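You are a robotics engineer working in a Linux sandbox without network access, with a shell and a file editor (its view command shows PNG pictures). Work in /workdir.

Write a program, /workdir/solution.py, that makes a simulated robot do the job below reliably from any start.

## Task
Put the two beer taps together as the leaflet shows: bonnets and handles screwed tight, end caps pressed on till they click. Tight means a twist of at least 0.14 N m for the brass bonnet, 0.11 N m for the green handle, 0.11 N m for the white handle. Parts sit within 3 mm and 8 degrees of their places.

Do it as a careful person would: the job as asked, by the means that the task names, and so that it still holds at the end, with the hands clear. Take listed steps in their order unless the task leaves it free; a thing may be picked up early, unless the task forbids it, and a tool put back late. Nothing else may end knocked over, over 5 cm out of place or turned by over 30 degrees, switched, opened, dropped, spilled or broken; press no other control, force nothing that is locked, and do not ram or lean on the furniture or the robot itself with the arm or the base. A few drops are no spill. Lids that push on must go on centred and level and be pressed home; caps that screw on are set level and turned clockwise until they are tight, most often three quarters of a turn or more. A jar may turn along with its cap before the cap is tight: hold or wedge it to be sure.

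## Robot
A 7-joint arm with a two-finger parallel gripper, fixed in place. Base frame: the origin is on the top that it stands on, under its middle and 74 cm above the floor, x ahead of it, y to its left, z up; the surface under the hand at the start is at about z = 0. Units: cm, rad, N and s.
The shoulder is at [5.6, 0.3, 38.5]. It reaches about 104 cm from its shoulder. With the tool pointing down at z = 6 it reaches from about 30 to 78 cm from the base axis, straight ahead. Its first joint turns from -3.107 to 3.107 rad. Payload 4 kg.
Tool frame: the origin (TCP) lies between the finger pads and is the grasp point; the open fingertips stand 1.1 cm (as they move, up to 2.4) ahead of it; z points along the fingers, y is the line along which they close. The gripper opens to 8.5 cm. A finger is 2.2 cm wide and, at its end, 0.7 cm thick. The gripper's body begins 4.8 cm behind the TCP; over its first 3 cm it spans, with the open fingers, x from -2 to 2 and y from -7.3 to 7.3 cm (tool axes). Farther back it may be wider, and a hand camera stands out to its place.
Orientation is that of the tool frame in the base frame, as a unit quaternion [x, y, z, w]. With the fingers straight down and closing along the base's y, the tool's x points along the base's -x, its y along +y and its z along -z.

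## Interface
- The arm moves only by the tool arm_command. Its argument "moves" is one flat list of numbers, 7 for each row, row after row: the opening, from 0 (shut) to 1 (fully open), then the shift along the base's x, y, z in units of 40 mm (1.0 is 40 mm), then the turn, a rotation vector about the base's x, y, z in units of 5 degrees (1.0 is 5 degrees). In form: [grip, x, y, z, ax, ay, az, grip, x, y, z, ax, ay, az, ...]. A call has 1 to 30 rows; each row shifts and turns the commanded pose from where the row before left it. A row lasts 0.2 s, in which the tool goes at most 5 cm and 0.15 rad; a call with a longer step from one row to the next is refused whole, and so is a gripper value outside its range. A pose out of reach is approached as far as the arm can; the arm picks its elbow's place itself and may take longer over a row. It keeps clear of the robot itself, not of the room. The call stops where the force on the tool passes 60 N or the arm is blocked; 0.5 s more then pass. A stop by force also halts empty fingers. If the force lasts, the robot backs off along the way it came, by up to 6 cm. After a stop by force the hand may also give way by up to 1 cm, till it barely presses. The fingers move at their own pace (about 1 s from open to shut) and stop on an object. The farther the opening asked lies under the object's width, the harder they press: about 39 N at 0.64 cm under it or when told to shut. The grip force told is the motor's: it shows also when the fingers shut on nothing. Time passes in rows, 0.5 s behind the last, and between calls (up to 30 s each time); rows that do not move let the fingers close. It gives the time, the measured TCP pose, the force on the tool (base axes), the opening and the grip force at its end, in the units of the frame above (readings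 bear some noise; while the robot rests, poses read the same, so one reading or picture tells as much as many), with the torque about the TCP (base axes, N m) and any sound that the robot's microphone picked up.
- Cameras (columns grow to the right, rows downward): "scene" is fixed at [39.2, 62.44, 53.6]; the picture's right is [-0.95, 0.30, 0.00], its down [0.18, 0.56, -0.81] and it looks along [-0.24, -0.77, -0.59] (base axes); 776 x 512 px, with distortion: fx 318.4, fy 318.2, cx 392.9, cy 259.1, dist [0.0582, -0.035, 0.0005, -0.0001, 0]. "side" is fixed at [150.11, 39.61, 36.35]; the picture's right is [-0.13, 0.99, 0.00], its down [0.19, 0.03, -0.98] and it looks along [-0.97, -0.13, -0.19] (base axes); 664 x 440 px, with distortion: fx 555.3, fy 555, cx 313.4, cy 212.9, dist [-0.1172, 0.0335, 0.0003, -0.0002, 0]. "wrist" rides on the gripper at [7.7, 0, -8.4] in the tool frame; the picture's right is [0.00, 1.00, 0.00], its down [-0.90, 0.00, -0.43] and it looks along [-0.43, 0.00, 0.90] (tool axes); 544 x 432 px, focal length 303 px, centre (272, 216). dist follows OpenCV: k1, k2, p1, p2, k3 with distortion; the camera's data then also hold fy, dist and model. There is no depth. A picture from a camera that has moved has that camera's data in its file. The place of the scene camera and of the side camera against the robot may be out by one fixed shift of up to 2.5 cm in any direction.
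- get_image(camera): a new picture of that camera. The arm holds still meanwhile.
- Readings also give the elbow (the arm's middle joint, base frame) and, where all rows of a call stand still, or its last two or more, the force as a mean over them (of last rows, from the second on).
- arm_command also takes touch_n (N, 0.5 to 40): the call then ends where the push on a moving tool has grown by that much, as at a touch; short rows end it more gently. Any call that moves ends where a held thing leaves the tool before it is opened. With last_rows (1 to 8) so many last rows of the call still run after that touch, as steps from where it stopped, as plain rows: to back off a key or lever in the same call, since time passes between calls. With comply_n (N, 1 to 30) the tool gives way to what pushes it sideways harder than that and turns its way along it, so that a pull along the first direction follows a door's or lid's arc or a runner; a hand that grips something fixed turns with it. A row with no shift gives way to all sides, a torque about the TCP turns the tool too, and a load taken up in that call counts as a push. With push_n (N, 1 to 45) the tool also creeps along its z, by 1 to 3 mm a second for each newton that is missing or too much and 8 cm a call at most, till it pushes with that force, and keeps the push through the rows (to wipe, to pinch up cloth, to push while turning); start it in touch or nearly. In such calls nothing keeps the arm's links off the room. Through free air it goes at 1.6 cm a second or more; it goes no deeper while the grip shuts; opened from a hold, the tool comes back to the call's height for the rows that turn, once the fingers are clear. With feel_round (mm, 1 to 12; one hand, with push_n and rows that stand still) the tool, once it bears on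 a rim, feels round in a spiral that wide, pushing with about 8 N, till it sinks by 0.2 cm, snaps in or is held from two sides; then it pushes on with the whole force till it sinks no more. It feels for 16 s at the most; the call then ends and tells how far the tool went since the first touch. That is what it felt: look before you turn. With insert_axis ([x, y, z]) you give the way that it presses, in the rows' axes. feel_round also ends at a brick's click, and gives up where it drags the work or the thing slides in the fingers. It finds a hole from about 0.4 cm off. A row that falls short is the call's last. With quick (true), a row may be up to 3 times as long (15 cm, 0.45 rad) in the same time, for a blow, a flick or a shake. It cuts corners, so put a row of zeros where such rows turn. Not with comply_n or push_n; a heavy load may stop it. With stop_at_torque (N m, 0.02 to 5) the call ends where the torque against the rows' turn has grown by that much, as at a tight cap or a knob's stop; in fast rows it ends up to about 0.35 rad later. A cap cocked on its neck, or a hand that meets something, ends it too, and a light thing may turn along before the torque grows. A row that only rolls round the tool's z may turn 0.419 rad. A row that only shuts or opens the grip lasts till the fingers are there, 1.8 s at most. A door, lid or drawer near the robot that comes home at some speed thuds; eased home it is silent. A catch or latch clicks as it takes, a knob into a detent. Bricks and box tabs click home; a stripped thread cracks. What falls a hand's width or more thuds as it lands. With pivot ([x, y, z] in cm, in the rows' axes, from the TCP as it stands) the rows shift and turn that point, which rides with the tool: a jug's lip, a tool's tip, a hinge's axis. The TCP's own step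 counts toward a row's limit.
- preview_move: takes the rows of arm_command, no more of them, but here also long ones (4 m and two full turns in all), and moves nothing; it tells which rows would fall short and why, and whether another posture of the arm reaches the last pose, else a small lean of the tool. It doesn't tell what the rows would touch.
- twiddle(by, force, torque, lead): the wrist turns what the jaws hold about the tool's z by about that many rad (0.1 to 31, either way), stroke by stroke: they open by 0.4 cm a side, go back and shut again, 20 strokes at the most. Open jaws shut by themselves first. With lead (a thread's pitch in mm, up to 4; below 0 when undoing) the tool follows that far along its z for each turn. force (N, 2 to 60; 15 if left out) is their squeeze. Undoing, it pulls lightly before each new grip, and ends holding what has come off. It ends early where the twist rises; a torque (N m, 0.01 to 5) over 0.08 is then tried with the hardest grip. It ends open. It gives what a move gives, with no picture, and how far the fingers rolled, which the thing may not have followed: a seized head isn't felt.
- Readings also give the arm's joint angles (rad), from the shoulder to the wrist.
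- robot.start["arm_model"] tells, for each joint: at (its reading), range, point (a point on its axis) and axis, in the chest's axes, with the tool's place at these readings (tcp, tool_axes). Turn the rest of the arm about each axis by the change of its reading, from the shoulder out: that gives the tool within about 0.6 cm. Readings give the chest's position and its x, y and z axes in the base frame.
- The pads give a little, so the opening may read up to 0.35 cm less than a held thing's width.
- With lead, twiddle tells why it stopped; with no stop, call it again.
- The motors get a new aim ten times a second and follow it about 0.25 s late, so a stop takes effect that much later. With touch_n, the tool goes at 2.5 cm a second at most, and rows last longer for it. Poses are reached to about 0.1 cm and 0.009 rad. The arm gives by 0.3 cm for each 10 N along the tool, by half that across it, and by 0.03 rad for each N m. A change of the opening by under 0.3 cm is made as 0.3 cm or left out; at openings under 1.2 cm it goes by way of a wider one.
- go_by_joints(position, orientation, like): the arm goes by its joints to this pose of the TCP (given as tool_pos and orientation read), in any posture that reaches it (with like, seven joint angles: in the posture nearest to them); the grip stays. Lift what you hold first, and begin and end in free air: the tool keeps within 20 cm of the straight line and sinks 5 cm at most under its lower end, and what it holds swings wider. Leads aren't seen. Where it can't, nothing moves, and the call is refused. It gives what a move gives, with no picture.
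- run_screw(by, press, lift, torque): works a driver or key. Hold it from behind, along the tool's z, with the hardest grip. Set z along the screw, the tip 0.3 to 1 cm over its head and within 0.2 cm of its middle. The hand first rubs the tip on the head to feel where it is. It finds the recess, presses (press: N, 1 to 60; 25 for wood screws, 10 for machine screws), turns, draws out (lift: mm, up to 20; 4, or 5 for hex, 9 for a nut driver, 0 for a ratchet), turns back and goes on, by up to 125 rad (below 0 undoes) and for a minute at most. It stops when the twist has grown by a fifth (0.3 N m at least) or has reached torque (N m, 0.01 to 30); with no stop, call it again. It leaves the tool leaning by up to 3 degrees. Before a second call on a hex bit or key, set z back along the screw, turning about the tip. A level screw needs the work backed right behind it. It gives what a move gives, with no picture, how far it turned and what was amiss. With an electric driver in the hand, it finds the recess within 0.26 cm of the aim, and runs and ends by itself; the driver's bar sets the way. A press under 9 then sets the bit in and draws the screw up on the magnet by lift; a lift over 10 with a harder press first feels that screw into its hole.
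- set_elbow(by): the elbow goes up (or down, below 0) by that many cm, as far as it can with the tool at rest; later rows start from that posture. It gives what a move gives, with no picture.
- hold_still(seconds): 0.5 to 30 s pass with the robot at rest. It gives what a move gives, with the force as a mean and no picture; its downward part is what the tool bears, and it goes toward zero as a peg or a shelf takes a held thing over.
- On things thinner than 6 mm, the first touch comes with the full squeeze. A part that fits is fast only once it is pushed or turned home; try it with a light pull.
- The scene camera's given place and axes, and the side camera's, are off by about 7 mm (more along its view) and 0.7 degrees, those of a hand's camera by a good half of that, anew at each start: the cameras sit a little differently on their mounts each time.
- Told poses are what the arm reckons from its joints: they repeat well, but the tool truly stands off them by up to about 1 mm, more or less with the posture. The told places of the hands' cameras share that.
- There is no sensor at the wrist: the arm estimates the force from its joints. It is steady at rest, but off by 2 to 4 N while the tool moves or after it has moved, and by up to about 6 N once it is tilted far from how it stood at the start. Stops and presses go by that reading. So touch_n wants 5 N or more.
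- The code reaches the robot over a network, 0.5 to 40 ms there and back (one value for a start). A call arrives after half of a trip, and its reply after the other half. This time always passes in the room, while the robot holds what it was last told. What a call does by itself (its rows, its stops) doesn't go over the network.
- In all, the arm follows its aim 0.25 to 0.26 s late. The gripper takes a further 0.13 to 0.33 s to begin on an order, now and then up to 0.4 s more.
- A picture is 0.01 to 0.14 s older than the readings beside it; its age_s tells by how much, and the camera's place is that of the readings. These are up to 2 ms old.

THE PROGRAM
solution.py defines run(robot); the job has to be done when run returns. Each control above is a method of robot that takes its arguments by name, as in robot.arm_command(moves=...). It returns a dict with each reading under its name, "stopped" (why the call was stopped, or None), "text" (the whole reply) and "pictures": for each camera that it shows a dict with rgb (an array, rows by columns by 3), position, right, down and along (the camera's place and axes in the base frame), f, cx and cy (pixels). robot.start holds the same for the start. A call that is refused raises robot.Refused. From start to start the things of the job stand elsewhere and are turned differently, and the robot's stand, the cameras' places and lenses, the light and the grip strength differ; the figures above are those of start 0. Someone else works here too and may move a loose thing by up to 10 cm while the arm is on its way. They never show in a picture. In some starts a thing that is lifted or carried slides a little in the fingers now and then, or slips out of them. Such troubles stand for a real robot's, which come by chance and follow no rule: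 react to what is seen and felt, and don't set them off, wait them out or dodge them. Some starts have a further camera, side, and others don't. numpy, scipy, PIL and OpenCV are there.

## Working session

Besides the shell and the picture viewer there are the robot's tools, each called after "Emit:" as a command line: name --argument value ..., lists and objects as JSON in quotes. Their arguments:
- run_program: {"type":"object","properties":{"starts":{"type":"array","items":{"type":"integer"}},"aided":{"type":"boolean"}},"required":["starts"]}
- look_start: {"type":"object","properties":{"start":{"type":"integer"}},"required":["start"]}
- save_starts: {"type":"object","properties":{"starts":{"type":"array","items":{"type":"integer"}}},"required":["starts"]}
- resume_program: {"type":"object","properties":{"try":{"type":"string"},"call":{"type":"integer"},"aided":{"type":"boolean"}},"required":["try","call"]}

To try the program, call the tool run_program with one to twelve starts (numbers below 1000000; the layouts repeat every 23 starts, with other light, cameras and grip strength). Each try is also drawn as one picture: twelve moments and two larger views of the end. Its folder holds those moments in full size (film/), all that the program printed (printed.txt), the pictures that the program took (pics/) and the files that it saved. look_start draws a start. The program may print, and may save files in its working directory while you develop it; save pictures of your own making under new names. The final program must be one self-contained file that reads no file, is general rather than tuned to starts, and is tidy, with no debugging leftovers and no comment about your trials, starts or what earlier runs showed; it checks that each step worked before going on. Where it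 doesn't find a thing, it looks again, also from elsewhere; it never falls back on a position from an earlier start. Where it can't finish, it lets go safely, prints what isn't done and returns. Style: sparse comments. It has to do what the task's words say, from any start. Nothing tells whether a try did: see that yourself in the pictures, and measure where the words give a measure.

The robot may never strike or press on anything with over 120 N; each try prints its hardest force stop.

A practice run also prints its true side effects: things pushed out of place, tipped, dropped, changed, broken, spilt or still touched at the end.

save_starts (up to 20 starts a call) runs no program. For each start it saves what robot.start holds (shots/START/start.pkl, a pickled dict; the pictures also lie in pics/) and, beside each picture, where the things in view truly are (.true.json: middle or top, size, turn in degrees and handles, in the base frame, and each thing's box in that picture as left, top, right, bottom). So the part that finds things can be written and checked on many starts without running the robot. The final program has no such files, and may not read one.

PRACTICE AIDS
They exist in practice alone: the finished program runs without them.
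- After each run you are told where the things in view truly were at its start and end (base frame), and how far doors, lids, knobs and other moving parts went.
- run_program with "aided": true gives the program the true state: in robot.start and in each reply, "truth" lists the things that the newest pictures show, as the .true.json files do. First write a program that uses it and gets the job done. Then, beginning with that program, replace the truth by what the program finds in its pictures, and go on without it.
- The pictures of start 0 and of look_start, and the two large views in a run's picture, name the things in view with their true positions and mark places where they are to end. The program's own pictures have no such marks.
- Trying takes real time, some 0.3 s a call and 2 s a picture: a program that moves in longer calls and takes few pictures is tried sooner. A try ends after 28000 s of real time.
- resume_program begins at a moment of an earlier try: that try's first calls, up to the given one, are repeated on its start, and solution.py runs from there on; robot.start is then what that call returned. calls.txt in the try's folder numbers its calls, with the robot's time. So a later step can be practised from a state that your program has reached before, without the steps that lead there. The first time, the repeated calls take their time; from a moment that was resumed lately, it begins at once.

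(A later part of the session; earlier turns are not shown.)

View /workdir/v/a.png

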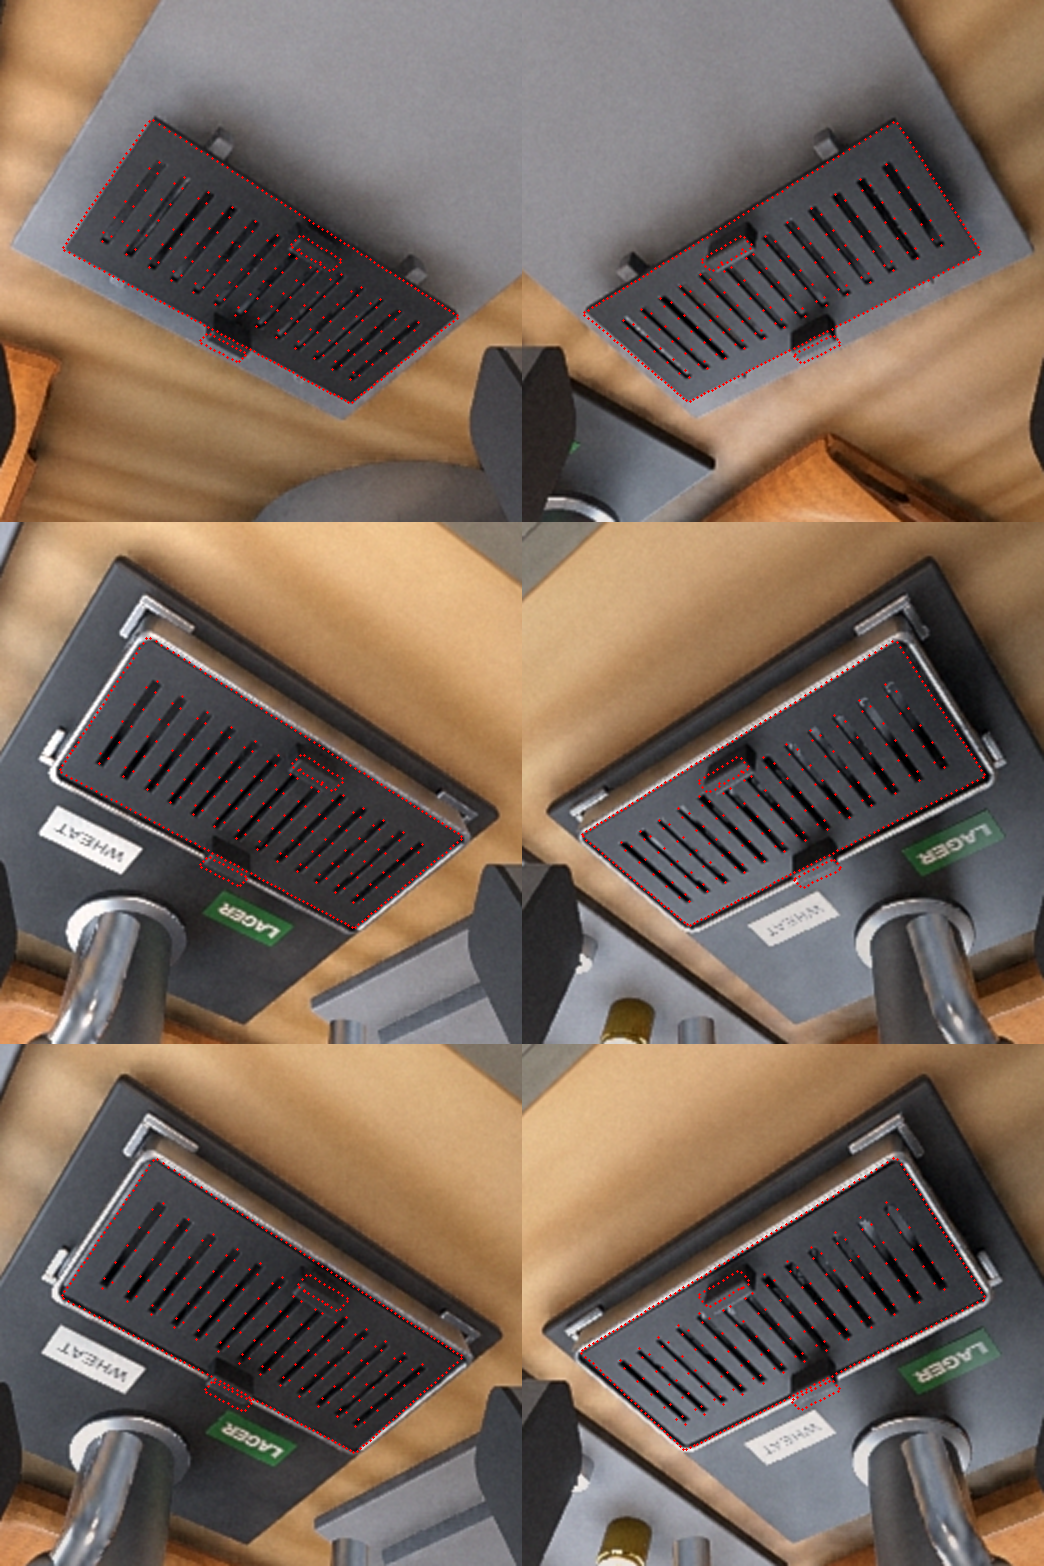

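```bash
cd /workdir && sed -n '/== drip pan/,/== first seal/p' runs/025_start10/log.txt | cut -c1-170; sed -n '/== first seal/,/== orange/p' runs/025_start10/log.txt | grep -v 'fit_shape\|assemble\|screw\|work_down' | cut -c1-150
```

```text
== drip pan call 40 t 66.9
    fit_wire -> ([ 34.84 -12.08   0.98] rv[ 0.37 -0.27 41.32] 1.76)  cpu 1.1
  find_tray -> ([ 34.84 -12.08   0.98] rv[ 0.37 -0.27 41.32] (view view))  TRUE [34.8, -12.2, 2.1] y41.0 t0 rel [-6.26 -1.17 16.76]
  grasp_tray -> None  TRUE [34.7, -12.2, 2.1] y41.0 t0 rel [-0.22 -4.07  1.81]
    #54 arm {'touch_n': 6} [57.18  3.57  4.47] F [-1.1, -0.3, 0.8] gap 0.28   stopped in row 7: the force on the tool changed by as much as was aske 
    #56 arm {'touch_n': 5} [57.5   3.36  4.15] F [0.3, 0.7, 0.2] gap 0.28   stopped in row 3: the force on the tool changed by as much as was aske 
  set_tray_down -> None  TRUE [54.2, 5.7, 2.3] y51.0 t0 rel [-0.23 -4.04  1.84]
    fit_wire -> ([54.26  5.93  1.18] rv[ 0.63 -0.12 51.62] 1.93)  cpu 1.0
  find_tray -> ([54.26  5.93  1.18] rv[ 0.63 -0.12 51.62] (view view))  TRUE [54.2, 5.7, 2.3] y51.0 t0 rel [-6.18 -1.31 16.7 ]
  fit_plates -> ({P(49.56 9.61 51.6)} [ 0.08  0.2  -0.09 -0.04  0.16  0.05] {139})  cpu 0.0
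fit_tray -> None  TRUE [54.2, 5.7, 2.3] y51.0 t0 rel [-6.18 -1.31 16.7 ]
== drip grid call 62 t 98.1
    fit_wire -> ([26.65 -2.78  2.22] rv[ 1.29  0.21 41.32] 1.55)  cpu 1.0
  find_tray -> ([26.65 -2.78  2.22] rv[ 1.29  0.21 41.32] (view view))  TRUE [26.5, -2.8, 3.1] y41.0 t0 rel [-6.45 -1.19 15.93]
  grasp_tray -> None  TRUE [26.6, -2.8, 3.1] y42.0 t0 rel [-3.33  0.09  3.1 ]
    #75 arm {'touch_n': 6} [57.13  3.65  5.98] F [1.2, 0.7, 4.6] gap 2.2   stopped in row 8: the force on the tool changed by as much as was aske 
    #77 arm {'touch_n': 5} [57.33  3.45  5.98] F [0.6, -1.0, 2.6] gap 2.2   stopped in row 3: the force on the tool changed by as much as was aske 
  set_tray_down -> None  TRUE [54.1, 5.9, 4.1] y52.0 t4 rel [-3.43  0.09  2.86]
    fit_wire -> ([54.13  6.05  3.16] rv[ 2.68  1.3  51.99] 1.54)  cpu 1.2
  find_tray -> ([54.13  6.05  3.16] rv[ 2.68  1.3  51.99] (view view))  TRUE [54.2, 5.9, 4.1] y52.0 t4 rel [-6.55 -1.37 14.87]
  fit_plates -> ({P(49.56 9.58 51.6)} [ 0.08  0.2  -0.09 -0.04  0.16  0.05] {140})  cpu 0.0
  grasp_tray -> None  TRUE [54.2, 6.0, 4.1] y52.0 t4 rel [-3.23  0.07  2.95]
    #92 arm {'touch_n': 6} [57.15  3.58  6.09] F [3.1, -1.4, 3.0] gap 2.2   stopped in row 8: the force on the tool changed by as much as was aske 
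    #94 arm {'touch_n': 5} [57.32  3.5   6.08] F [0.9, -0.5, 1.6] gap 2.2   stopped in row 3: the force on the tool changed by as much as was aske 
  set_tray_down -> None  TRUE [54.2, 5.9, 4.1] y52.0 t4 rel [-3.29  0.03  2.93]
    fit_wire -> ([54.28  5.95  2.9 ] rv[ 4.07  1.68 51.72] 1.77)  cpu 1.3
  find_tray -> ([54.28  5.95  2.9 ] rv[ 4.07  1.68 51.72] (view view))  TRUE [54.3, 5.8, 3.8] y52.0 t0 rel [-6.4  -1.45 15.28]
  fit_plates -> ({P(49.55 9.61 51.6)} [ 0.08  0.2  -0.09 -0.04  0.16  0.05] {121})  cpu 0.0
  grasp_tray -> None  TRUE [54.3, 5.8, 3.8] y52.0 t0 rel [-3.22  0.07  3.08]
    #109 arm {'touch_n': 6} [57.15  3.62  5.98] F [1.3, -0.8, 4.5] gap 2.2   stopped in row 8: the force on the tool changed by as much as was aske 
    #111 arm {'touch_n': 5} [57.38  3.5   5.98] F [1.3, -0.1, 0.9] gap 2.2   stopped in row 3: the force on the tool changed by as much as was aske 
  set_tray_down -> None  TRUE [54.2, 5.9, 4.1] y52.0 t4 rel [-3.37  0.07  2.84]
    fit_wire -> ([54.33  6.04  2.96] rv[ 3.73  1.8  52.12] 1.80)  cpu 1.4
  find_tray -> ([54.33  6.04  2.96] rv[ 3.73  1.8  52.12] (view view))  TRUE [54.3, 5.9, 3.8] y52.0 t0 rel [-6.55 -1.35 15.18]
  fit_plates -> ({P(49.54 9.62 51.7)} [ 0.08  0.2  -0.09 -0.04  0.16  0.05] {137})  cpu 0.0
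  grasp_tray -> None  TRUE [54.3, 5.9, 3.8] y52.0 t0 rel [-3.34  0.06  3.06]
    #126 arm {'touch_n': 6} [57.07  3.68  5.98] F [1.4, -1.4, 4.7] gap 2.2   stopped in row 8: the force on the tool changed by as much as was aske 
    #128 arm {'touch_n': 5} [57.32  3.48  5.94] F [0.5, -1.2, 3.2] gap 2.2   stopped in row 3: the force on the tool changed by as much as was aske 
  set_tray_down -> None  TRUE [54.1, 6.0, 4.1] y52.0 t4 rel [-3.46  0.    2.85]
    fit_wire -> ([54.08  6.13  3.2 ] rv[ 2.96  1.   51.65] 1.49)  cpu 1.2
  find_tray -> ([54.08  6.13  3.2 ] rv[ 2.96  1.   51.65] (view view))  TRUE [54.1, 6.0, 4.1] y52.0 t4 rel [-6.7  -1.2  14.97]
  fit_plates -> ({P(49.54 9.61 51.6)} [ 0.08  0.2  -0.09 -0.04  0.16  0.05] {143})  cpu 0.0
  grasp_tray -> None  TRUE [54.1, 6.0, 4.1] y52.0 t4 rel [-3.19  0.02  3.04]
    #143 arm {'touch_n': 6} [57.07  3.69  6.19] F [1.4, -0.7, 2.5] gap 2.2   stopped in row 7: the force on the tool changed by as much as was aske 
    #145 arm {'touch_n': 5} [57.25  3.46  6.19] F [0.5, -1.3, 1.9] gap 2.2   stopped in row 3: the force on the tool changed by as much as was aske 
  set_tray_down -> None  TRUE [54.2, 5.8, 4.0] y52.0 t4 rel [-3.15  0.05  3.11]
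    fit_wire -> ([54.19  5.96  2.94] rv[ 4.07  1.39 51.97] 1.73)  cpu 1.3
  find_tray -> ([54.19  5.96  2.94] rv[ 4.07  1.39 51.97] (view view))  TRUE [54.2, 5.8, 3.8] y52.0 t0 rel [-6.41 -1.3  15.24]
  fit_plates -> ({P(49.55 9.61 51.7)} [ 0.08  0.2  -0.09 -0.04  0.16  0.05] {124})  cpu 0.0
  grasp_tray -> None  TRUE [54.3, 5.8, 3.8] y52.0 t0 rel [-3.17  0.08  3.03]
    #160 arm {'touch_n': 6} [57.14  3.69  5.99] F [0.7, -1.2, 4.2] gap 2.2   stopped in row 8: the force on the tool changed by as much as was aske 
    #162 arm {'touch_n': 5} [57.34  3.42  5.96] F [2.0, -1.1, 3.1] gap 2.2   stopped in row 3: the force on the tool changed by as much as was aske 
  set_tray_down -> None  TRUE [54.2, 5.8, 4.0] y52.0 t4 rel [-3.29  0.07  2.92]
    fit_wire -> ([54.32  5.89  2.94] rv[-0.34  0.41 52.56] 1.71)  cpu 1.1
  find_tray -> ([54.32  5.89  2.94] rv[-0.34  0.41 52.56] (view view))  TRUE [54.3, 5.8, 3.8] y52.0 t0 rel [-6.52 -1.27 15.2 ]
  fit_plates -> ({P(49.57 9.58 51.7)} [ 0.08  0.2  -0.09 -0.04  0.16  0.05] {139})  cpu 0.0
fit_tray -> None  TRUE [54.3, 5.8, 3.8] y52.0 t0 rel [-6.52 -1.27 15.2 ]
== first seal call 168 t 235.4
== first seal call 168 t 235.4
  pick -> [0.05 0.   2.47]  TRUE [67.5, 18.1, 1.4] y46.0 t0 rel [0.03 0.07 2.07]
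    look_at_held -> False hold [0.07 0.   2.47] foot 24.65 TRUE [46.9, 5.2, 25.0] y80.0 t0 rel [0.01 0.   2.12]
    #180 arm {'touch_n': 7} [46.92  5.18 24.8 ] F [1.7, 1.0, 1.1] gap 1.75   stopped in row 5: the force on the tool changed by as much as was aske 
    #181 arm {'push_n': 10, 'feel_round': 3} [46.95  5.23 24.23] F [-2.7, 6.5, 8.3] gap 1.75    
  thread -> True hold [0.07 0.   2.47] foot 21.76 TRUE [46.9, 5.2, 22.1] y81.0 t1 rel [-0.06 -0.01  2.13]
  drive -> True hold [0.07 0.   2.47] foot 17.60 TRUE [46.9, 5.1, 18.1] y61.0 t1 rel [0.01 0.07 1.97]
    #189 arm {'touch_n': 18} [46.83  4.81 20.9 ] F [-1.8, -0.5, 3.4] gap 1.25   stopped in row 6: the force on the tool changed by as much as was aske
  feel_top -> 18.50  TRUE [46.9, 5.1, 18.1] y61.0 t1 rel [ 0.33 -0.26  3.79]
== second seal call 191 t 285.7
  pick -> [ 0.03 -0.    2.43]  TRUE [71.0, 21.6, 1.4] y45.0 t0 rel [-0.03  0.01  2.03]
    look_at_held -> False hold [0.   0.   2.43] foot 24.59 TRUE [53.1, 13.0, 25.0] y97.0 t0 rel [-0.13  0.05  2.02]
    #203 arm {'touch_n': 7} [53.2  13.1  24.46] F [2.3, -1.1, -2.5] gap 1.75   stopped in row 6: the force on the tool changed by as much as was aske 
    look_at_held -> False hold [0.26 0.   2.06] foot 24.77 TRUE [53.1, 13.0, 24.8] y97.0 t0 rel [-0.1   0.07  2.03]
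    #208 arm {'touch_n': 7} [52.98 12.87 24.8 ] F [0.6, -0.4, 2.4] gap 1.75   stopped in row 4: the force on the tool changed by as much as was aske 
    #209 arm {'push_n': 10, 'feel_round': 3} [53.14 13.02 24.38] F [0.1, -3.4, 11.0] gap 1.75    
    look_at_held -> False hold [ 0.11 -0.    2.4 ] foot 24.09 TRUE [52.8, 12.8, 24.5] y92.0 t1 rel [-0.12  0.06  1.99]
    #214 arm {'touch_n': 7} [53.12 13.05 24.41] F [1.4, -1.5, 1.7] gap 1.75   stopped in row 5: the force on the tool changed by as much as was aske 
    look_at_held -> False hold [ 0.3  -0.    2.01] foot 24.65 TRUE [53.0, 12.9, 24.7] y92.0 t1 rel [-0.02  0.05  1.96]
    #219 arm {'touch_n': 7} [53.04 12.85 24.76] F [-0.3, -0.9, 3.0] gap 1.75   stopped in row 4: the force on the tool changed by as much as was aske 
    #220 arm {'push_n': 10, 'feel_round': 3} [53.11 13.02 24.36] F [-0.8, -4.3, 11.2] gap 1.73    
    look_at_held -> False hold [ 0.15 -0.    2.36] foot 24.06 TRUE [52.9, 12.9, 24.5] y90.0 t0 rel [-0.09  0.1   1.92]
    #225 arm {'touch_n': 7} [53.04 12.94 24.74] F [2.2, -2.5, 4.1] gap 1.73   stopped in row 3: the force on the tool changed by as much as was aske 
    #226 arm {'push_n': 10, 'feel_round': 3} [53.13 13.16 24.21] F [1.8, 0.3, 1.6] gap 1.73   stopped in row 6: it sank and bears again, or is held fr
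  thread -> False hold [ 0.15 -0.    2.36] foot 21.85 TRUE [53.1, 13.1, 22.3] y89.0 t0 rel [-0.07  0.01  1.91]
    #230 arm {'touch_n': 18} [53.16 13.07 25.02] F [0.8, -2.1, 3.4] gap 1.25   stopped in row 8: the force on the tool changed by as much as was aske 
  feel_top -> 22.62  TRUE [53.2, 13.1, 22.2] y90.0 t1 rel [0.09 0.04 3.79]
  regrip -> None  TRUE [53.2, 13.1, 22.2] y90.0 t1 rel [0.02 0.06 2.1 ]
  drive -> True hold [0.   0.   2.47] foot 17.72 TRUE [53.2, 13.0, 18.2] y63.0 t1 rel [-0.    0.11  1.99]
    #245 arm {'touch_n': 18} [53.08 12.98 20.94] F [0.7, -1.1, 3.2] gap 1.2   stopped in row 8: the force on the tool changed by as much as was aske 
  feel_top -> 18.54  TRUE [53.2, 13.0, 18.1] y63.0 t1 rel [0.16 0.07 3.87]
== first friction ring call 247 t 393.6
  pick -> [-0.01 -0.    2.51]  TRUE [74.6, 25.1, 1.4] y45.0 t0 rel [-0.05  0.08  2.11]
    look_at_held -> False hold [0.01 0.   2.51] foot 24.60 TRUE [46.8, 5.1, 24.9] y77.0 t0 rel [-0.13  0.06  2.21]
    #259 arm {'touch_n': 7} [46.77  5.17 23.63] F [1.9, -0.6, 3.5] gap 1.8   stopped in row 9: the force on the tool changed by as much as was aske 
  thread -> True hold [0.01 0.   2.51] foot 21.12 TRUE [46.8, 5.2, 21.5] y77.0 t0 rel [-0.06  0.    2.13]
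    #260 arm {'push_n': 10, 'feel_round': 2} [46.8   5.23 21.03] F [0.3, -1.7, 3.5] gap 1.75   stopped in row 6: it sank and bears again, or is held f
  drive -> True hold [0.01 0.   2.51] foot 18.52 TRUE [46.8, 5.2, 18.9] y77.0 t0 rel [-0.13  0.02  2.13]
    #264 arm {'touch_n': 18} [46.91  5.26 21.69] F [1.9, -1.7, 2.8] gap 1.2   stopped in row 8: the force on the tool changed by as much as was aske 
  feel_top -> 19.29  TRUE [46.8, 5.2, 18.9] y77.0 t0 rel [-0.09  0.    3.76]
== second friction ring call 266 t 421.4
  pick -> [-0.   0.   2.7]  TRUE [78.1, 28.7, 1.4] y45.0 t0 rel [0.06 0.14 2.3 ]
    look_at_held -> False hold [0.02 0.   2.7 ] foot 24.60 TRUE [53.0, 12.9, 25.0] y75.0 t0 rel [-0.02  0.03  2.29]
    #278 arm {'touch_n': 7} [52.82 12.66 21.22] F [0.5, -1.8, 2.9] gap 1.8   stopped in row 18: the force on the tool changed by as much as was ask 
  thread -> True hold [0.02 0.   2.7 ] foot 18.57 TRUE [53.1, 13.0, 18.9] y75.0 t0 rel [-0.01  0.01  2.36]
  drive -> True hold [0.02 0.   2.7 ] foot 18.57 TRUE [53.1, 13.0, 18.9] y75.0 t0 rel [-0.01  0.01  2.36]
    #282 arm {'touch_n': 18} [53.17 13.02 21.7 ] F [2.7, -1.6, 3.9] gap 1.15   stopped in row 8: the force on the tool changed by as much as was aske 
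  feel_top -> 19.30  TRUE [53.1, 13.0, 18.9] y75.0 t1 rel [-0.07 -0.03  3.79]
== first bonnet call 284 t 448.5
  pick -> [-0.   -0.    3.13]  TRUE [60.8, 28.3, 2.4] y45.0 t0 rel [ 0.1  -0.    1.73]
    look_at_held -> False hold [ 0.06 -0.    3.13] foot 24.54 TRUE [46.8, 5.3, 25.9] y141.0 t0 rel [ 0.01 -0.05  1.77]
    #296 arm {'touch_n': 7} [46.85  5.21 20.6 ] F [2.7, -0.2, 2.6] gap 3.0   stopped in row 22: the force on the tool changed by as much as was ask 
  thread -> True hold [ 0.06 -0.    3.13] foot 17.47 TRUE [46.9, 5.2, 18.8] y141.0 t0 rel [0.02 0.05 1.8 ]
      #297 twi {} [46.87  5.21 20.19] F [2.1, -1.6, 1.7] gap 4.47 17.104   
      #298 twi {} [46.89  5.16 20.18] F [1.6, -1.1, 3.4] gap 4.47 1.676  the twist at the wrist rose to the torque asked for 
  drive -> True hold [ 0.06 -0.    3.13] foot 17.05 TRUE [46.9, 5.2, 18.4] y143.0 t0 rel [-0.02 -0.02  1.78]
    #302 arm {'touch_n': 18} [46.91  5.42 22.18] F [1.6, -0.2, 1.9] gap 1.2   stopped in row 8: the force on the tool changed by as much as was aske 
  feel_top -> 19.78  TRUE [46.9, 5.2, 18.4] y143.0 t0 rel [-0.14  0.09  4.73]
== second bonnet call 304 t 575.9
  pick -> [-0.03 -0.    3.16]  TRUE [67.9, 35.4, 2.4] y45.0 t0 rel [0.04 0.01 1.76]
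    look_at_held -> False hold [-0.02  0.    3.16] foot 24.61 TRUE [53.1, 13.0, 26.0] y141.0 t0 rel [-0.1   0.01  1.77]
    #316 arm {'touch_n': 7} [53.12 13.1  20.64] F [0.7, -0.6, 1.9] gap 3.0   stopped in row 22: the force on the tool changed by as much as was ask 
  thread -> True hold [-0.02  0.    3.16] foot 17.48 TRUE [53.1, 13.0, 18.8] y141.0 t0 rel [-0.1   0.05  1.84]
      #317 twi {} [53.12 13.09 20.35] F [1.1, -2.4, 1.1] gap 4.47 16.755   
      #318 twi {} [53.13 13.06 20.32] F [1.3, -1.3, 1.9] gap 4.47 1.658  the twist at the wrist rose to the torque asked for 
  drive -> True hold [-0.02  0.    3.16] foot 17.16 TRUE [53.1, 13.0, 18.4] y143.0 t0 rel [0.04 0.03 1.92]
    #322 arm {'touch_n': 18} [53.09 13.09 22.15] F [0.4, -1.3, 4.7] gap 1.2   stopped in row 8: the force on the tool changed by as much as was aske 
  feel_top -> 19.75  TRUE [53.1, 13.0, 18.4] y143.0 t0 rel [-0.03  0.05  4.73]
== first collar call 324 t 701.4
  pick -> [0.05 0.   2.46]  TRUE [63.6, 22.0, 1.7] y45.0 t0 rel [0.03 0.06 1.76]
    look_at_held -> False hold [0.08 0.   2.46] foot 24.59 TRUE [46.9, 5.2, 25.3] y76.0 t0 rel [0.06 0.05 1.75]
    #336 arm {'touch_n': 7} [46.81  5.24 22.22] F [3.3, -0.3, 2.3] gap 1.88   stopped in row 13: the force on the tool changed by as much as was ask 
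  thread -> True hold [0.08 0.   2.46] foot 19.76 TRUE [46.8, 5.2, 20.5] y76.0 t0 rel [-0.05  0.02  1.72]
  drive -> True hold [0.08 0.   2.46] foot 19.76 TRUE [46.8, 5.2, 20.5] y76.0 t0 rel [-0.05  0.02  1.72]
    #340 arm {'touch_n': 18} [46.97  5.29 23.56] F [1.2, 0.4, 2.0] gap 1.15   stopped in row 8: the force on the tool changed by as much as was aske 
  feel_top -> 21.16  TRUE [46.9, 5.2, 20.5] y77.0 t0 rel [-0.08 -0.    4.08]
== second collar call 342 t 725.4
  pick -> [-0.01 -0.    2.53]  TRUE [67.2, 25.5, 1.7] y45.0 t0 rel [0.03 0.06 1.83]
    look_at_held -> True hold [0.03 0.   3.06] foot 24.12 TRUE [53.1, 12.9, 24.7] y75.0 t2 rel [-0.12  0.09  2.48]
    #354 arm {'touch_n': 7} [53.08 13.08 24.23] F [0.1, -1.2, 4.5] gap 1.88   stopped in row 9: the force on the tool changed by as much as was aske 
  thread -> False hold [0.03 0.   3.06] foot 21.17 TRUE [53.1, 13.0, 21.8] y75.0 t1 rel [-0.05  0.07  2.43]
    #358 arm {'touch_n': 18} [53.14 13.07 23.53] F [1.3, 0.3, 2.4] gap 1.15   stopped in row 12: the force on the tool changed by as much as was ask 
  feel_top -> 21.13  TRUE [53.1, 13.1, 20.5] y79.0 t0 rel [ 0.04 -0.03  3.97]
== green handle call 360 t 749.5
  pick -> [0.01 0.   7.12]  TRUE [62.9, 40.4, 5.1] y45.0 t0 rel [-0.03  0.04  3.02]
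    look_at_held -> False hold [0.01 0.   7.12] foot 24.61 TRUE [46.9, 5.2, 28.7] y61.0 t0 rel [-0.06  0.02  3.03]
    #372 arm {'touch_n': 7} [46.92  5.27 28.71] F [0.4, -1.0, 3.3] gap 2.88   stopped in row 8: the force on the tool changed by as much as was aske 
  thread -> True hold [0.01 0.   7.12] foot 21.59 TRUE [46.9, 5.2, 25.7] y61.0 t0 rel [-0.07  0.03  3.01]
      #373 twi {} [46.9   5.24 28.47] F [0.5, -0.3, 0.3] gap 4.25 17.279   
      #374 twi {} [46.88  5.18 28.43] F [1.0, 0.6, 0.5] gap 4.25 1.239  the twist at the wrist rose to the torque asked for 
  drive -> True hold [0.01 0.   7.12] foot 21.31 TRUE [46.9, 5.2, 25.3] y64.0 t0 rel [-0.04 -0.01  3.13]
    #378 arm {'touch_n': 18} [46.86  5.17 31.12] F [1.8, 0.4, 2.4] gap 1.25   stopped in row 8: the force on the tool changed by as much as was aske 
  feel_top -> 28.72  TRUE [46.9, 5.2, 25.3] y64.0 t0 rel [ 0.01 -0.03  6.82]
== white handle call 380 t 870.7
  pick -> [0.   0.   7.12]  TRUE [55.8, 33.3, 5.1] y45.0 t1 rel [-0.07  0.08  3.02]
    look_at_held -> False hold [0.   0.   7.12] foot 24.66 TRUE [53.2, 12.9, 28.8] y62.0 t1 rel [-0.12  0.09  2.98]
    #392 arm {'touch_n': 7} [53.16 13.09 28.73] F [1.8, -2.0, 3.0] gap 2.88   stopped in row 8: the force on the tool changed by as much as was aske 
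  thread -> True hold [0.   0.   7.12] foot 21.61 TRUE [53.1, 13.0, 25.7] y62.0 t0 rel [-0.11  0.01  3.03]
      #393 twi {} [53.11 13.08 28.39] F [1.3, 1.0, -0.8] gap 4.25 16.755   
      #394 twi {} [53.12 13.07 28.41] F [3.3, -0.6, 0.6] gap 4.25 1.658  the twist at the wrist rose to the torque asked for 
  drive -> True hold [0.   0.   7.12] foot 21.29 TRUE [53.1, 13.0, 25.3] y64.0 t0 rel [0.02 0.02 3.11]
    #398 arm {'touch_n': 18} [53.1  13.06 31.11] F [2.7, -0.3, 2.0] gap 1.25   stopped in row 8: the force on the tool changed by as much as was aske 
  feel_top -> 28.71  TRUE [53.1, 13.0, 25.3] y64.0 t0 rel [-0.04  0.02  6.79]
== orange cap call 400 t 987.8
```

```bash
cd /workdir && ls && cat build.sh && cat s_arm.py && cat s_see.py
```

```text
__pycache__
aided.py
build.sh
cal.pkl
cal0.npy
cal0.py
crop.py
d_log.py
dbg.py
dev.py
ds.py
geo.py
last.sh
lib0.py
lib1.py
m.py
meas.py
mont.py
off.py
pics
runs
s_arm.py
s_job.py
s_part.py
s_see.py
shots
solution.py
start0
t1.py
t10.py
t2.py
t3.py
t4.py
t5.py
t6.py
t7.py
t8.py
t9.py
tab.py
tab.txt
v
zoom.py
#!/bin/bash
# build.sh [extra files...]
cd /workdir; cat s_arm.py s_see.py s_part.py $(ls s_room.py 2>/dev/null) s_job.py "$@" > solution.py; python3 -m py_compile solution.py; wc -l solution.py
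"""Assemble the two beer taps as the leaflet shows. Lengths in cm, angles in degrees."""
from collections import namedtuple

import cv2
import numpy as np
from scipy.optimize import least_squares
from scipy.spatial.transform import Rotation

UP = np.array([0., 0., 1.])
SHOULDER = np.array([6., 0., 38.5])
WRIST_BACK = 31.0
REACH = (26.0, 71.8)
FULL_OPENING = 8.5
UPRIGHT_JOINTS = [0., 0.4, 0., 1.5, 0., 1.3, 0.]


class Trouble(Exception):
    """A step did not work."""


class Slipped(Trouble):
    """The held thing is gone from the fingers."""


def norm(v):
    return np.linalg.norm(v, axis=-1)


def wrap(angle, period=360):
    return (angle + period / 2) % period - period / 2


def spin(yaw):
    c, s = np.cos(np.radians(yaw)), np.sin(np.radians(yaw))
    return np.array([[c, -s, 0], [s, c, 0], [0, 0, 1]])


def at_height(p, z):
    return np.array([p[0], p[1], z], float)


def azimuth(p):
    return np.degrees(np.arctan2(p[1] - SHOULDER[1], p[0] - SHOULDER[0]))


def heading(axes):
    return np.degrees(np.arctan2(axes[1, 0], axes[0, 0]))


def tool_axes(yaw, lean=0.):
    """Fingers down; a positive lean tips them away from the camera's side."""
    c, s = np.cos(np.radians(lean)), np.sin(np.radians(lean))
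    return spin(yaw) @ np.array([[-c, 0, s], [0, 1, 0], [-s, 0, -c]])


def tip_lead(gap):
    """How far the fingertips stand ahead of the TCP at this opening."""
    return np.sqrt(32.66 - (gap / 2 - 0.6) ** 2) - 3.315


def into_reach(p, axes):
    """The nearest point at the same height that the wrist can reach."""
    wrist = p - WRIST_BACK * axes[:, 2] - SHOULDER
    flat = at_height(wrist, 0)
    low, high = np.sqrt(np.maximum(np.square(REACH) - wrist[2] ** 2, 0))
    return p + flat * (np.clip(norm(flat), low, high) / norm(flat) - 1)


class Arm:
    """Turns absolute poses (position, yaw, lean) into the robot's relative rows."""

    def __init__(self, robot):
        self.robot = robot
        self.heard = ""
        self.read(robot.start)
        self.sync()
        self.opening = min(self.gap, FULL_OPENING)

    def read(self, reply):
        self.reply = reply
        self.pos = np.array(reply["tool_pos"], float)
        self.axes = Rotation.from_quat(reply["orientation"]).as_matrix()
        self.gap = reply["finger_gap"]
        self.force = np.array(reply["contact_force"], float)
        self.stopped = reply["stopped"]
        self.heard += str(reply.get("heard") or "")
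        if "left the tool" in (self.stopped or ""):
            self.sync()
            raise Slipped("it slipped out of the fingers")

    def sync(self):
        self.aim, self.aim_axes = self.pos.copy(), self.axes.copy()
        yaw = np.degrees(np.arctan2(-self.axes[0, 1], self.axes[1, 1]))
        wound = np.degrees(self.reply["joint angles"][6]) + 180 + azimuth(self.pos)
        self.yaw = wound + wrap(yaw - wound)
        ahead = spin(-self.yaw) @ self.axes[:, 2]
        self.lean = np.degrees(np.arctan2(ahead[0], -ahead[2]))

    def go(self, *poses, step=4., turn=7., **options):
        """Move through poses (position[, yaw[, lean]]); true if the whole way was made."""
        way = []
        last = np.array([*self.aim, self.yaw, self.lean])
        for position, *angles in poses:
            goal = np.array([*position, *angles, *last[3 + len(angles):]], float)
            n = int(max(norm((goal - last)[:3]) / step, norm((goal - last)[3:]) / turn) + 0.999) or 1
            way += list(np.linspace(last, goal, n + 1)[1:])
            last = goal
        rows = []
        p0, axes0 = self.aim, self.aim_axes
        for pose in way:
            axes = tool_axes(*pose[3:])
            p = into_reach(pose[:3], axes)
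            twist = Rotation.from_matrix(axes @ axes0.T).as_rotvec(degrees=True)
            n = int(max(norm(p - p0) / 4.9, norm(twist) / 8.4)) + 1
            row = [self.opening / FULL_OPENING, *((p - p0) / 4 / n), *(twist / 5 / n)]
            rows += [(row, None)] * (n - 1) + [(row, (p, axes, *pose[3:]))]
            p0, axes0 = p, axes
        for i in range(0, len(rows), 30):
            start = self.aim
            self.read(self.robot.arm_command(moves=[float(x) for row, _ in rows[i:i + 30] for x in row], **options))
            if self.stopped or "out of reach" in self.reply["text"]:
                self.sync()
                if "lies on the row" in self.reply["text"] and norm(p0 - start) > 0:
                    line = (p0 - start) / norm(p0 - start)
                    self.aim = start + line * ((self.pos - start) @ line)
                    self.aim_axes, self.yaw, self.lean = axes0, *last[3:]
                return False
        self.aim, self.aim_axes, self.yaw, self.lean = p0, axes0, *last[3:]
        if "push_n" in options:
            self.sync()
        return True

    def move(self, *poses, **options):
        """Like go, through free air."""
        if not self.go(*poses, **options):
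            raise Trouble(f"the arm was stopped on its way ({self.stopped or 'out of reach'})")

    def shift(self, by, **options):
        return self.go((self.aim + by,), **options)

    def grip(self, opening):
        self.opening = opening
        self.read(self.robot.arm_command(moves=[opening / FULL_OPENING, 0, 0, 0, 0, 0, 0]))
        if self.stopped:
            self.sync()

    def press(self, newtons, **options):
        """Push straight down with this force."""
        still = [self.opening / FULL_OPENING, 0, 0, 0, 0, 0, 0]
        self.read(self.robot.arm_command(moves=still * 6, push_n=newtons, insert_axis=[0, 0, -1], **options))
        self.sync()

    def descend_onto(self, p, heights=(0.9, 0.3, 0.)):
        """Come down to p in stages, taking out the sideways following error on the way."""
        for height in heights:
            self.go((p + UP * height,), step=1.)
            self.aim = at_height(self.pos, self.aim[2])


class Pose:
    """A place on the table: origin and turn about the vertical."""

    def __init__(self, x, y, yaw):
        self.origin, self.yaw = np.array([x, y, 0.]), yaw

    def __call__(self, *local):
        return self.origin + np.squeeze(np.array(local, float)) @ spin(self.yaw).T

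    def local(self, p):
        return (p - self.origin) @ spin(self.yaw)

    def moved(self, x, y, yaw=0.):
        return Pose(*self(x, y, 0)[:2], self.yaw + yaw)


class View:
    """A hand-camera picture. `mount` is the camera's error: its shift, its turn about the fingertips, and zoom."""

    def __init__(self, picture, mount, tool, tool_axes, gap):
        self.rgb = cv2.GaussianBlur(picture["rgb"].astype(np.float32), (0, 0), 0.7)
        self.log = np.log(self.rgb + 12)
        self.told_focal, self.centre = picture["f"], np.array([picture["cx"], picture["cy"]]) - 0.5
        self.told_eye = np.array(picture["position"], float)
        u, _, vt = np.linalg.svd(np.stack([picture[k] for k in ("right", "down", "along")], 1))
        self.told_axes = u @ vt
        self.tool, self.tool_axes = tool, tool_axes
        self.set_mount(mount)
        self.clear = self.finger_mask(gap)
        level = cv2.GaussianBlur(self.rgb, (0, 0), 6) + 12
        gx, gy = (cv2.Sobel(self.rgb, cv2.CV_32F, i, 1 - i, scale=1 / 8) / level for i in (1, 0))
        xx, yy, xy = (gx * gx).mean(-1), (gy * gy).mean(-1), (gx * gy).mean(-1)
        strength = np.log1p(np.sqrt(xx + yy) / 0.03) / (xx + yy + 1e-4)
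        self.edges = np.dstack([(xx - yy) * strength, 2 * xy * strength])

    def set_mount(self, mount):
        pivot = (self.tool - self.told_eye) @ self.told_axes
        self.axes = self.told_axes @ Rotation.from_rotvec(mount[3:6], degrees=True).as_matrix()
        self.focal = self.told_focal * (1 + mount[6])
        self.eye = self.tool + self.tool_axes @ mount[:3] - self.axes @ (pivot * [1, 1, 1 + mount[6]])

    def finger_mask(self, gap):
        mask = np.ones(self.rgb.shape[:2], np.float32)
        outline = np.array([[1.2, 0, 0], [1.2, 1, 0], [1.4, 2.2, -3.2], [1, 7.5, -5.6],
                            [-3, 7.5, -7], [-3, 0, -7], [-1.2, 0, 0]]) + [0, gap / 2, tip_lead(gap)]
        for side in (-1, 1):
            uv = self.project(self.tool + outline * [1, side, 1] @ self.tool_axes.T)
            cv2.fillPoly(mask, [uv.round().astype(np.int32)], 0)
        mask = cv2.erode(mask, np.ones((9, 9)))
        mask[:3] = mask[-3:] = mask[:, :3] = mask[:, -3:] = 0
        return mask

    def project(self, points):
        d = (points - self.eye) @ self.axes
        return d[..., :2] / np.maximum(d[..., 2:], 0.1) * self.focal + self.centre

    def on_plane(self, uv, z):
        ray = np.append((np.array(uv) - self.centre) / self.focal, 1) @ self.axes.T
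        return self.eye + ray * (z - self.eye[2]) / ray[2]

    def edge_match(self, points, tangents):
        """How well the picture's edges follow these 3D curve points."""
        uv = self.project(points)
        du, dv = np.moveaxis(self.project(points + 0.05 * tangents) - uv, -1, 0)
        edges = self.sample(self.edges, uv)
        return (edges[..., 0] * (dv * dv - du * du) - edges[..., 1] * 2 * du * dv) / (du * du + dv * dv + 1e-9)

    @staticmethod
    def sample(image, uv):
        flat = uv.reshape(-1, 2).astype(np.float32)
        rows = np.resize(flat, (len(flat) // 1000 + 1, 1000, 2))
        values = cv2.remap(image, rows, None, cv2.INTER_LINEAR)
        return values.reshape(-1, *image.shape[2:])[:len(flat)].reshape(*uv.shape[:-1], *image.shape[2:])


def tint(log_rgb):
    """Brightness, warmth and greenness of log colours."""
    return log_rgb @ np.float32([[0.2, 1, -0.7], [0.2, 0, 1.4], [0.2, -1, -0.7]])


def paint(rgb):
    return tint(np.log(np.float32(rgb) + 12))


WOOD, SLATE, GREY, WHITE = (190, 145, 90), (70, 68, 64), (135, 137, 135), (225, 225, 215)
BLACK, BRASS, GREEN, ORANGE, BLUE = (42, 42, 40), (170, 135, 40), (55, 130, 65), (235, 150, 75), (65, 105, 190)

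# A flat base: size, height, colour, and the marks (x, y, z, width, depth, colour) that tell its turn.
Plate = namedtuple("Plate", "name size top colour marks")
TOWER = Plate("tap tower", (22., 22.), 1.2, SLATE,
              [(-5, 2.4, 1.2, 4.4, 1.8, GREEN), (5, 2.4, 1.2, 4.4, 1.8, WHITE), (0, 7.5, 16, 15, 3, GREY)])
PARTS_BOARD = Plate("parts board", (20., 25.), 1., GREY,
                    [(7.5, -4.5, 2, 2, 2, BLUE), (2.5, -4.5, 2, 2, 2, ORANGE), (-5, 2, 3, 2.4, 2.4, BRASS),
                     (5, 2, 3, 2.4, 2.4, BRASS), (5, 9, 7, 2, 2, GREEN)])
TRAY_BOARD = Plate("drip tray board", (21., 25.), 1., GREY, [(0, 5.95, 2.6, 16, 7, BLACK)])
PLATES = (TOWER, PARTS_BOARD, TRAY_BOARD)


def tints_at(views, points):
    """Each view's tint at the points, and a weight that favours the view from straight above."""
    tints, weights = [], []
    for view in views:
        uv = view.project(points)
        tints.append(tint(view.sample(view.log, uv)))
        weights.append(view.sample(view.clear, uv) * (view.eye[2] / norm(points - view.eye)) ** 12)
    return np.array(tints), np.array(weights)


def blend(views, points):
    tints, weights = tints_at(views, points)
    return ((tints * weights[..., None]).sum(0) / (weights.sum(0)[..., None] + 1e-9)).astype(np.float32)


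def find_plate(views, plate, cell=0.5):
    """Match a drawing of the plate against a top-down mosaic of the table; returns (pose, likeness)."""
    span = np.arange(-56, 56, cell)
    x, y = np.meshgrid(span, span)
    middle = np.array([50., 10., 0.])
    mosaic = blend(views, middle + np.stack([x, y, np.ones_like(x)], -1))
    mosaic[~mosaic.any(-1)] = paint(GREY)
    mosaic[..., 1] = np.minimum(mosaic[..., 1], np.median(mosaic[..., 1]) + 0.6)
    half = np.array(plate.size) / 2
    x, y = np.meshgrid(*(np.arange(-h - 1.5 + cell / 2, h + 1.5, cell) for h in half))
    drawing = np.tile(paint(WOOD), (*x.shape, 1))
    for cx, cy, z, width, depth, colour in [(0, 0, 0, *plate.size, plate.colour)] + plate.marks:
        if z < 10:
            drawing[(abs(x - cx) < width / 2) & (abs(y - cy) < depth / 2)] = paint(colour)
    best = (-1, None)
    for yaw in range(0, 360, 3):
        turn = cv2.getRotationMatrix2D((len(span) / 2,) * 2, yaw, 1)
        turned = cv2.warpAffine(mosaic, turn, (len(span),) * 2, borderMode=cv2.BORDER_REPLICATE)
        _, likeness, _, corner = cv2.minMaxLoc(cv2.matchTemplate(turned, drawing, cv2.TM_CCOEFF_NORMED))
        if likeness > best[0]:
            offset = span[0] + (np.array(corner) + (np.array(x.shape[::-1]) - 1) / 2) * cell
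            best = (likeness, Pose(*middle[:2], yaw).moved(*offset))

    def marks_agree(pose):
        total = 0
        ground = blend(views, pose(np.random.default_rng(0).uniform(-1, 1, (200, 3)) * [*half, 0] + UP))
        for cx, cy, z, width, depth, colour in plate.marks:
            patch = np.array([[cx + width * i, cy + depth * j, z] for i in (-.3, 0, .3) for j in (-.25, .25)])
            wanted = paint(colour) - paint(plate.colour)
            tints, weights = tints_at(views, pose(patch))
            seen = np.clip((tints - np.median(ground, 0)) @ wanted / (wanted @ wanted), 0, 1) * (weights > 0)
            total += seen.mean(1).max()
        return total

    turns = (0, 90, 180, 270) if half[0] == half[1] else (0, 180)
    return max((best[1].moved(0, 0, t) for t in turns), key=marks_agree), best[0]


def plate_outline(plate, pose, eye):
    """Points, tangents and outward normals of the plate's outline against the table, seen from eye."""
    normals = np.repeat([[1., 0, 0], [0, 1, 0], [-1, 0, 0], [0, -1, 0]], 24, 0)
    along = np.cross(UP, normals)
    local = (normals / 2 + along * np.tile(np.linspace(-.46, .46, 24), 4)[:, None]) * [*plate.size, 0]
    local[:, 2] = np.where(((pose.local(eye) - local) * normals).sum(1) < 0, plate.top, 0)
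    return local, along, normals


def find_rim(view, plate, pose, reach):
    """Where the outline really lies in the picture: local points, their pixels and outward pixel normals."""
    local, along, outward = plate_outline(plate, pose, view.eye)
    uv = view.project(pose(local))
    tangent = view.project(pose(local + 0.1 * along)) - uv
    tangent /= norm(tangent)[:, None] + 1e-9
    normal = tangent[:, ::-1] * [1, -1]
    normal *= np.sign(((view.project(pose(local + 0.1 * outward)) - uv) * normal).sum(1))[:, None]
    steps = np.arange(-reach - 4, reach + 4.1, 0.5)
    line = uv[:, None] + steps[:, None] * normal[:, None]
    rgb = sum(view.sample(view.rgb, line + k * tangent[:, None]) for k in (-2, 0, 2)) / 3
    red = rgb[..., 0] - rgb[..., 2]
    slope = red[:, 2:] - red[:, :-2]
    peak = slope[:, 7:-7].argmax(1) + 7
    row = np.arange(len(uv))
    a, b, c = (slope[row, peak + k] for k in (-1, 0, 1))
    offset = steps[peak + 1] + 0.25 * (a - c) / np.minimum(a - 2 * b + c, -1e-6)
    warmth = np.log((rgb[..., 0] + 12) / (rgb[..., 2] + 12))
    good = (b >= a) & (b >= c) & (b > 4) & (warmth[row, peak + 8] - warmth[row, peak - 6] > 0.22)
    good &= (view.sample(view.clear, line).min(1) > 0.5) & (norm(pose(local) - view.eye) < 75)
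    return local[good], (uv + normal * offset[:, None])[good], normal[good]


def fit_plates(views, poses, mount, free_mount, reaches=(10, 6, 3, 2)):
    """Fit the plates' poses (and the camera's turn and zoom) to their outlines; also counts the points that fit."""
    names = list(poses)
    plates = {plate.name: plate for plate in PLATES}
    x = np.array([0., *mount[3:], *(v for n in names for v in (*poses[n].origin[:2], poses[n].yaw))])
    start = x.copy()
    spread = np.array([1.] + ([1., 1, 1, 0.01] if free_mount else [1e-6] * 4) + [3., 3, 6] * len(names))

    def unpack(x):
        for view in views:
            view.set_mount(np.append(mount[:3], x[1:5]))
        return {name: Pose(*x[5 + 3 * i:8 + 3 * i]) for i, name in enumerate(names)}

    def misses(x):
        now = unpack(x)
        return [((uv - view.project(now[name](local).reshape(-1, 3))) * normal).sum(1) - x[0]
                for view, name, local, uv, normal in rims]

    for reach in reaches:
        now = unpack(x)
        rims = [(view, name, *find_rim(view, plates[name], now[name], reach)) for view in views for name in names]
        x = least_squares(lambda x: np.concatenate([*misses(x), (x - start) / spread]), x, x_scale=spread,
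                          loss="cauchy", f_scale=max(0.4, reach / 5)).x
    support = dict.fromkeys(names, 0)
    for rim, miss in zip(rims, misses(x)):
        support[rim[1]] += int((abs(miss) < 1).sum())
    return unpack(x), np.append(mount[:3], x[1:5]), support
```

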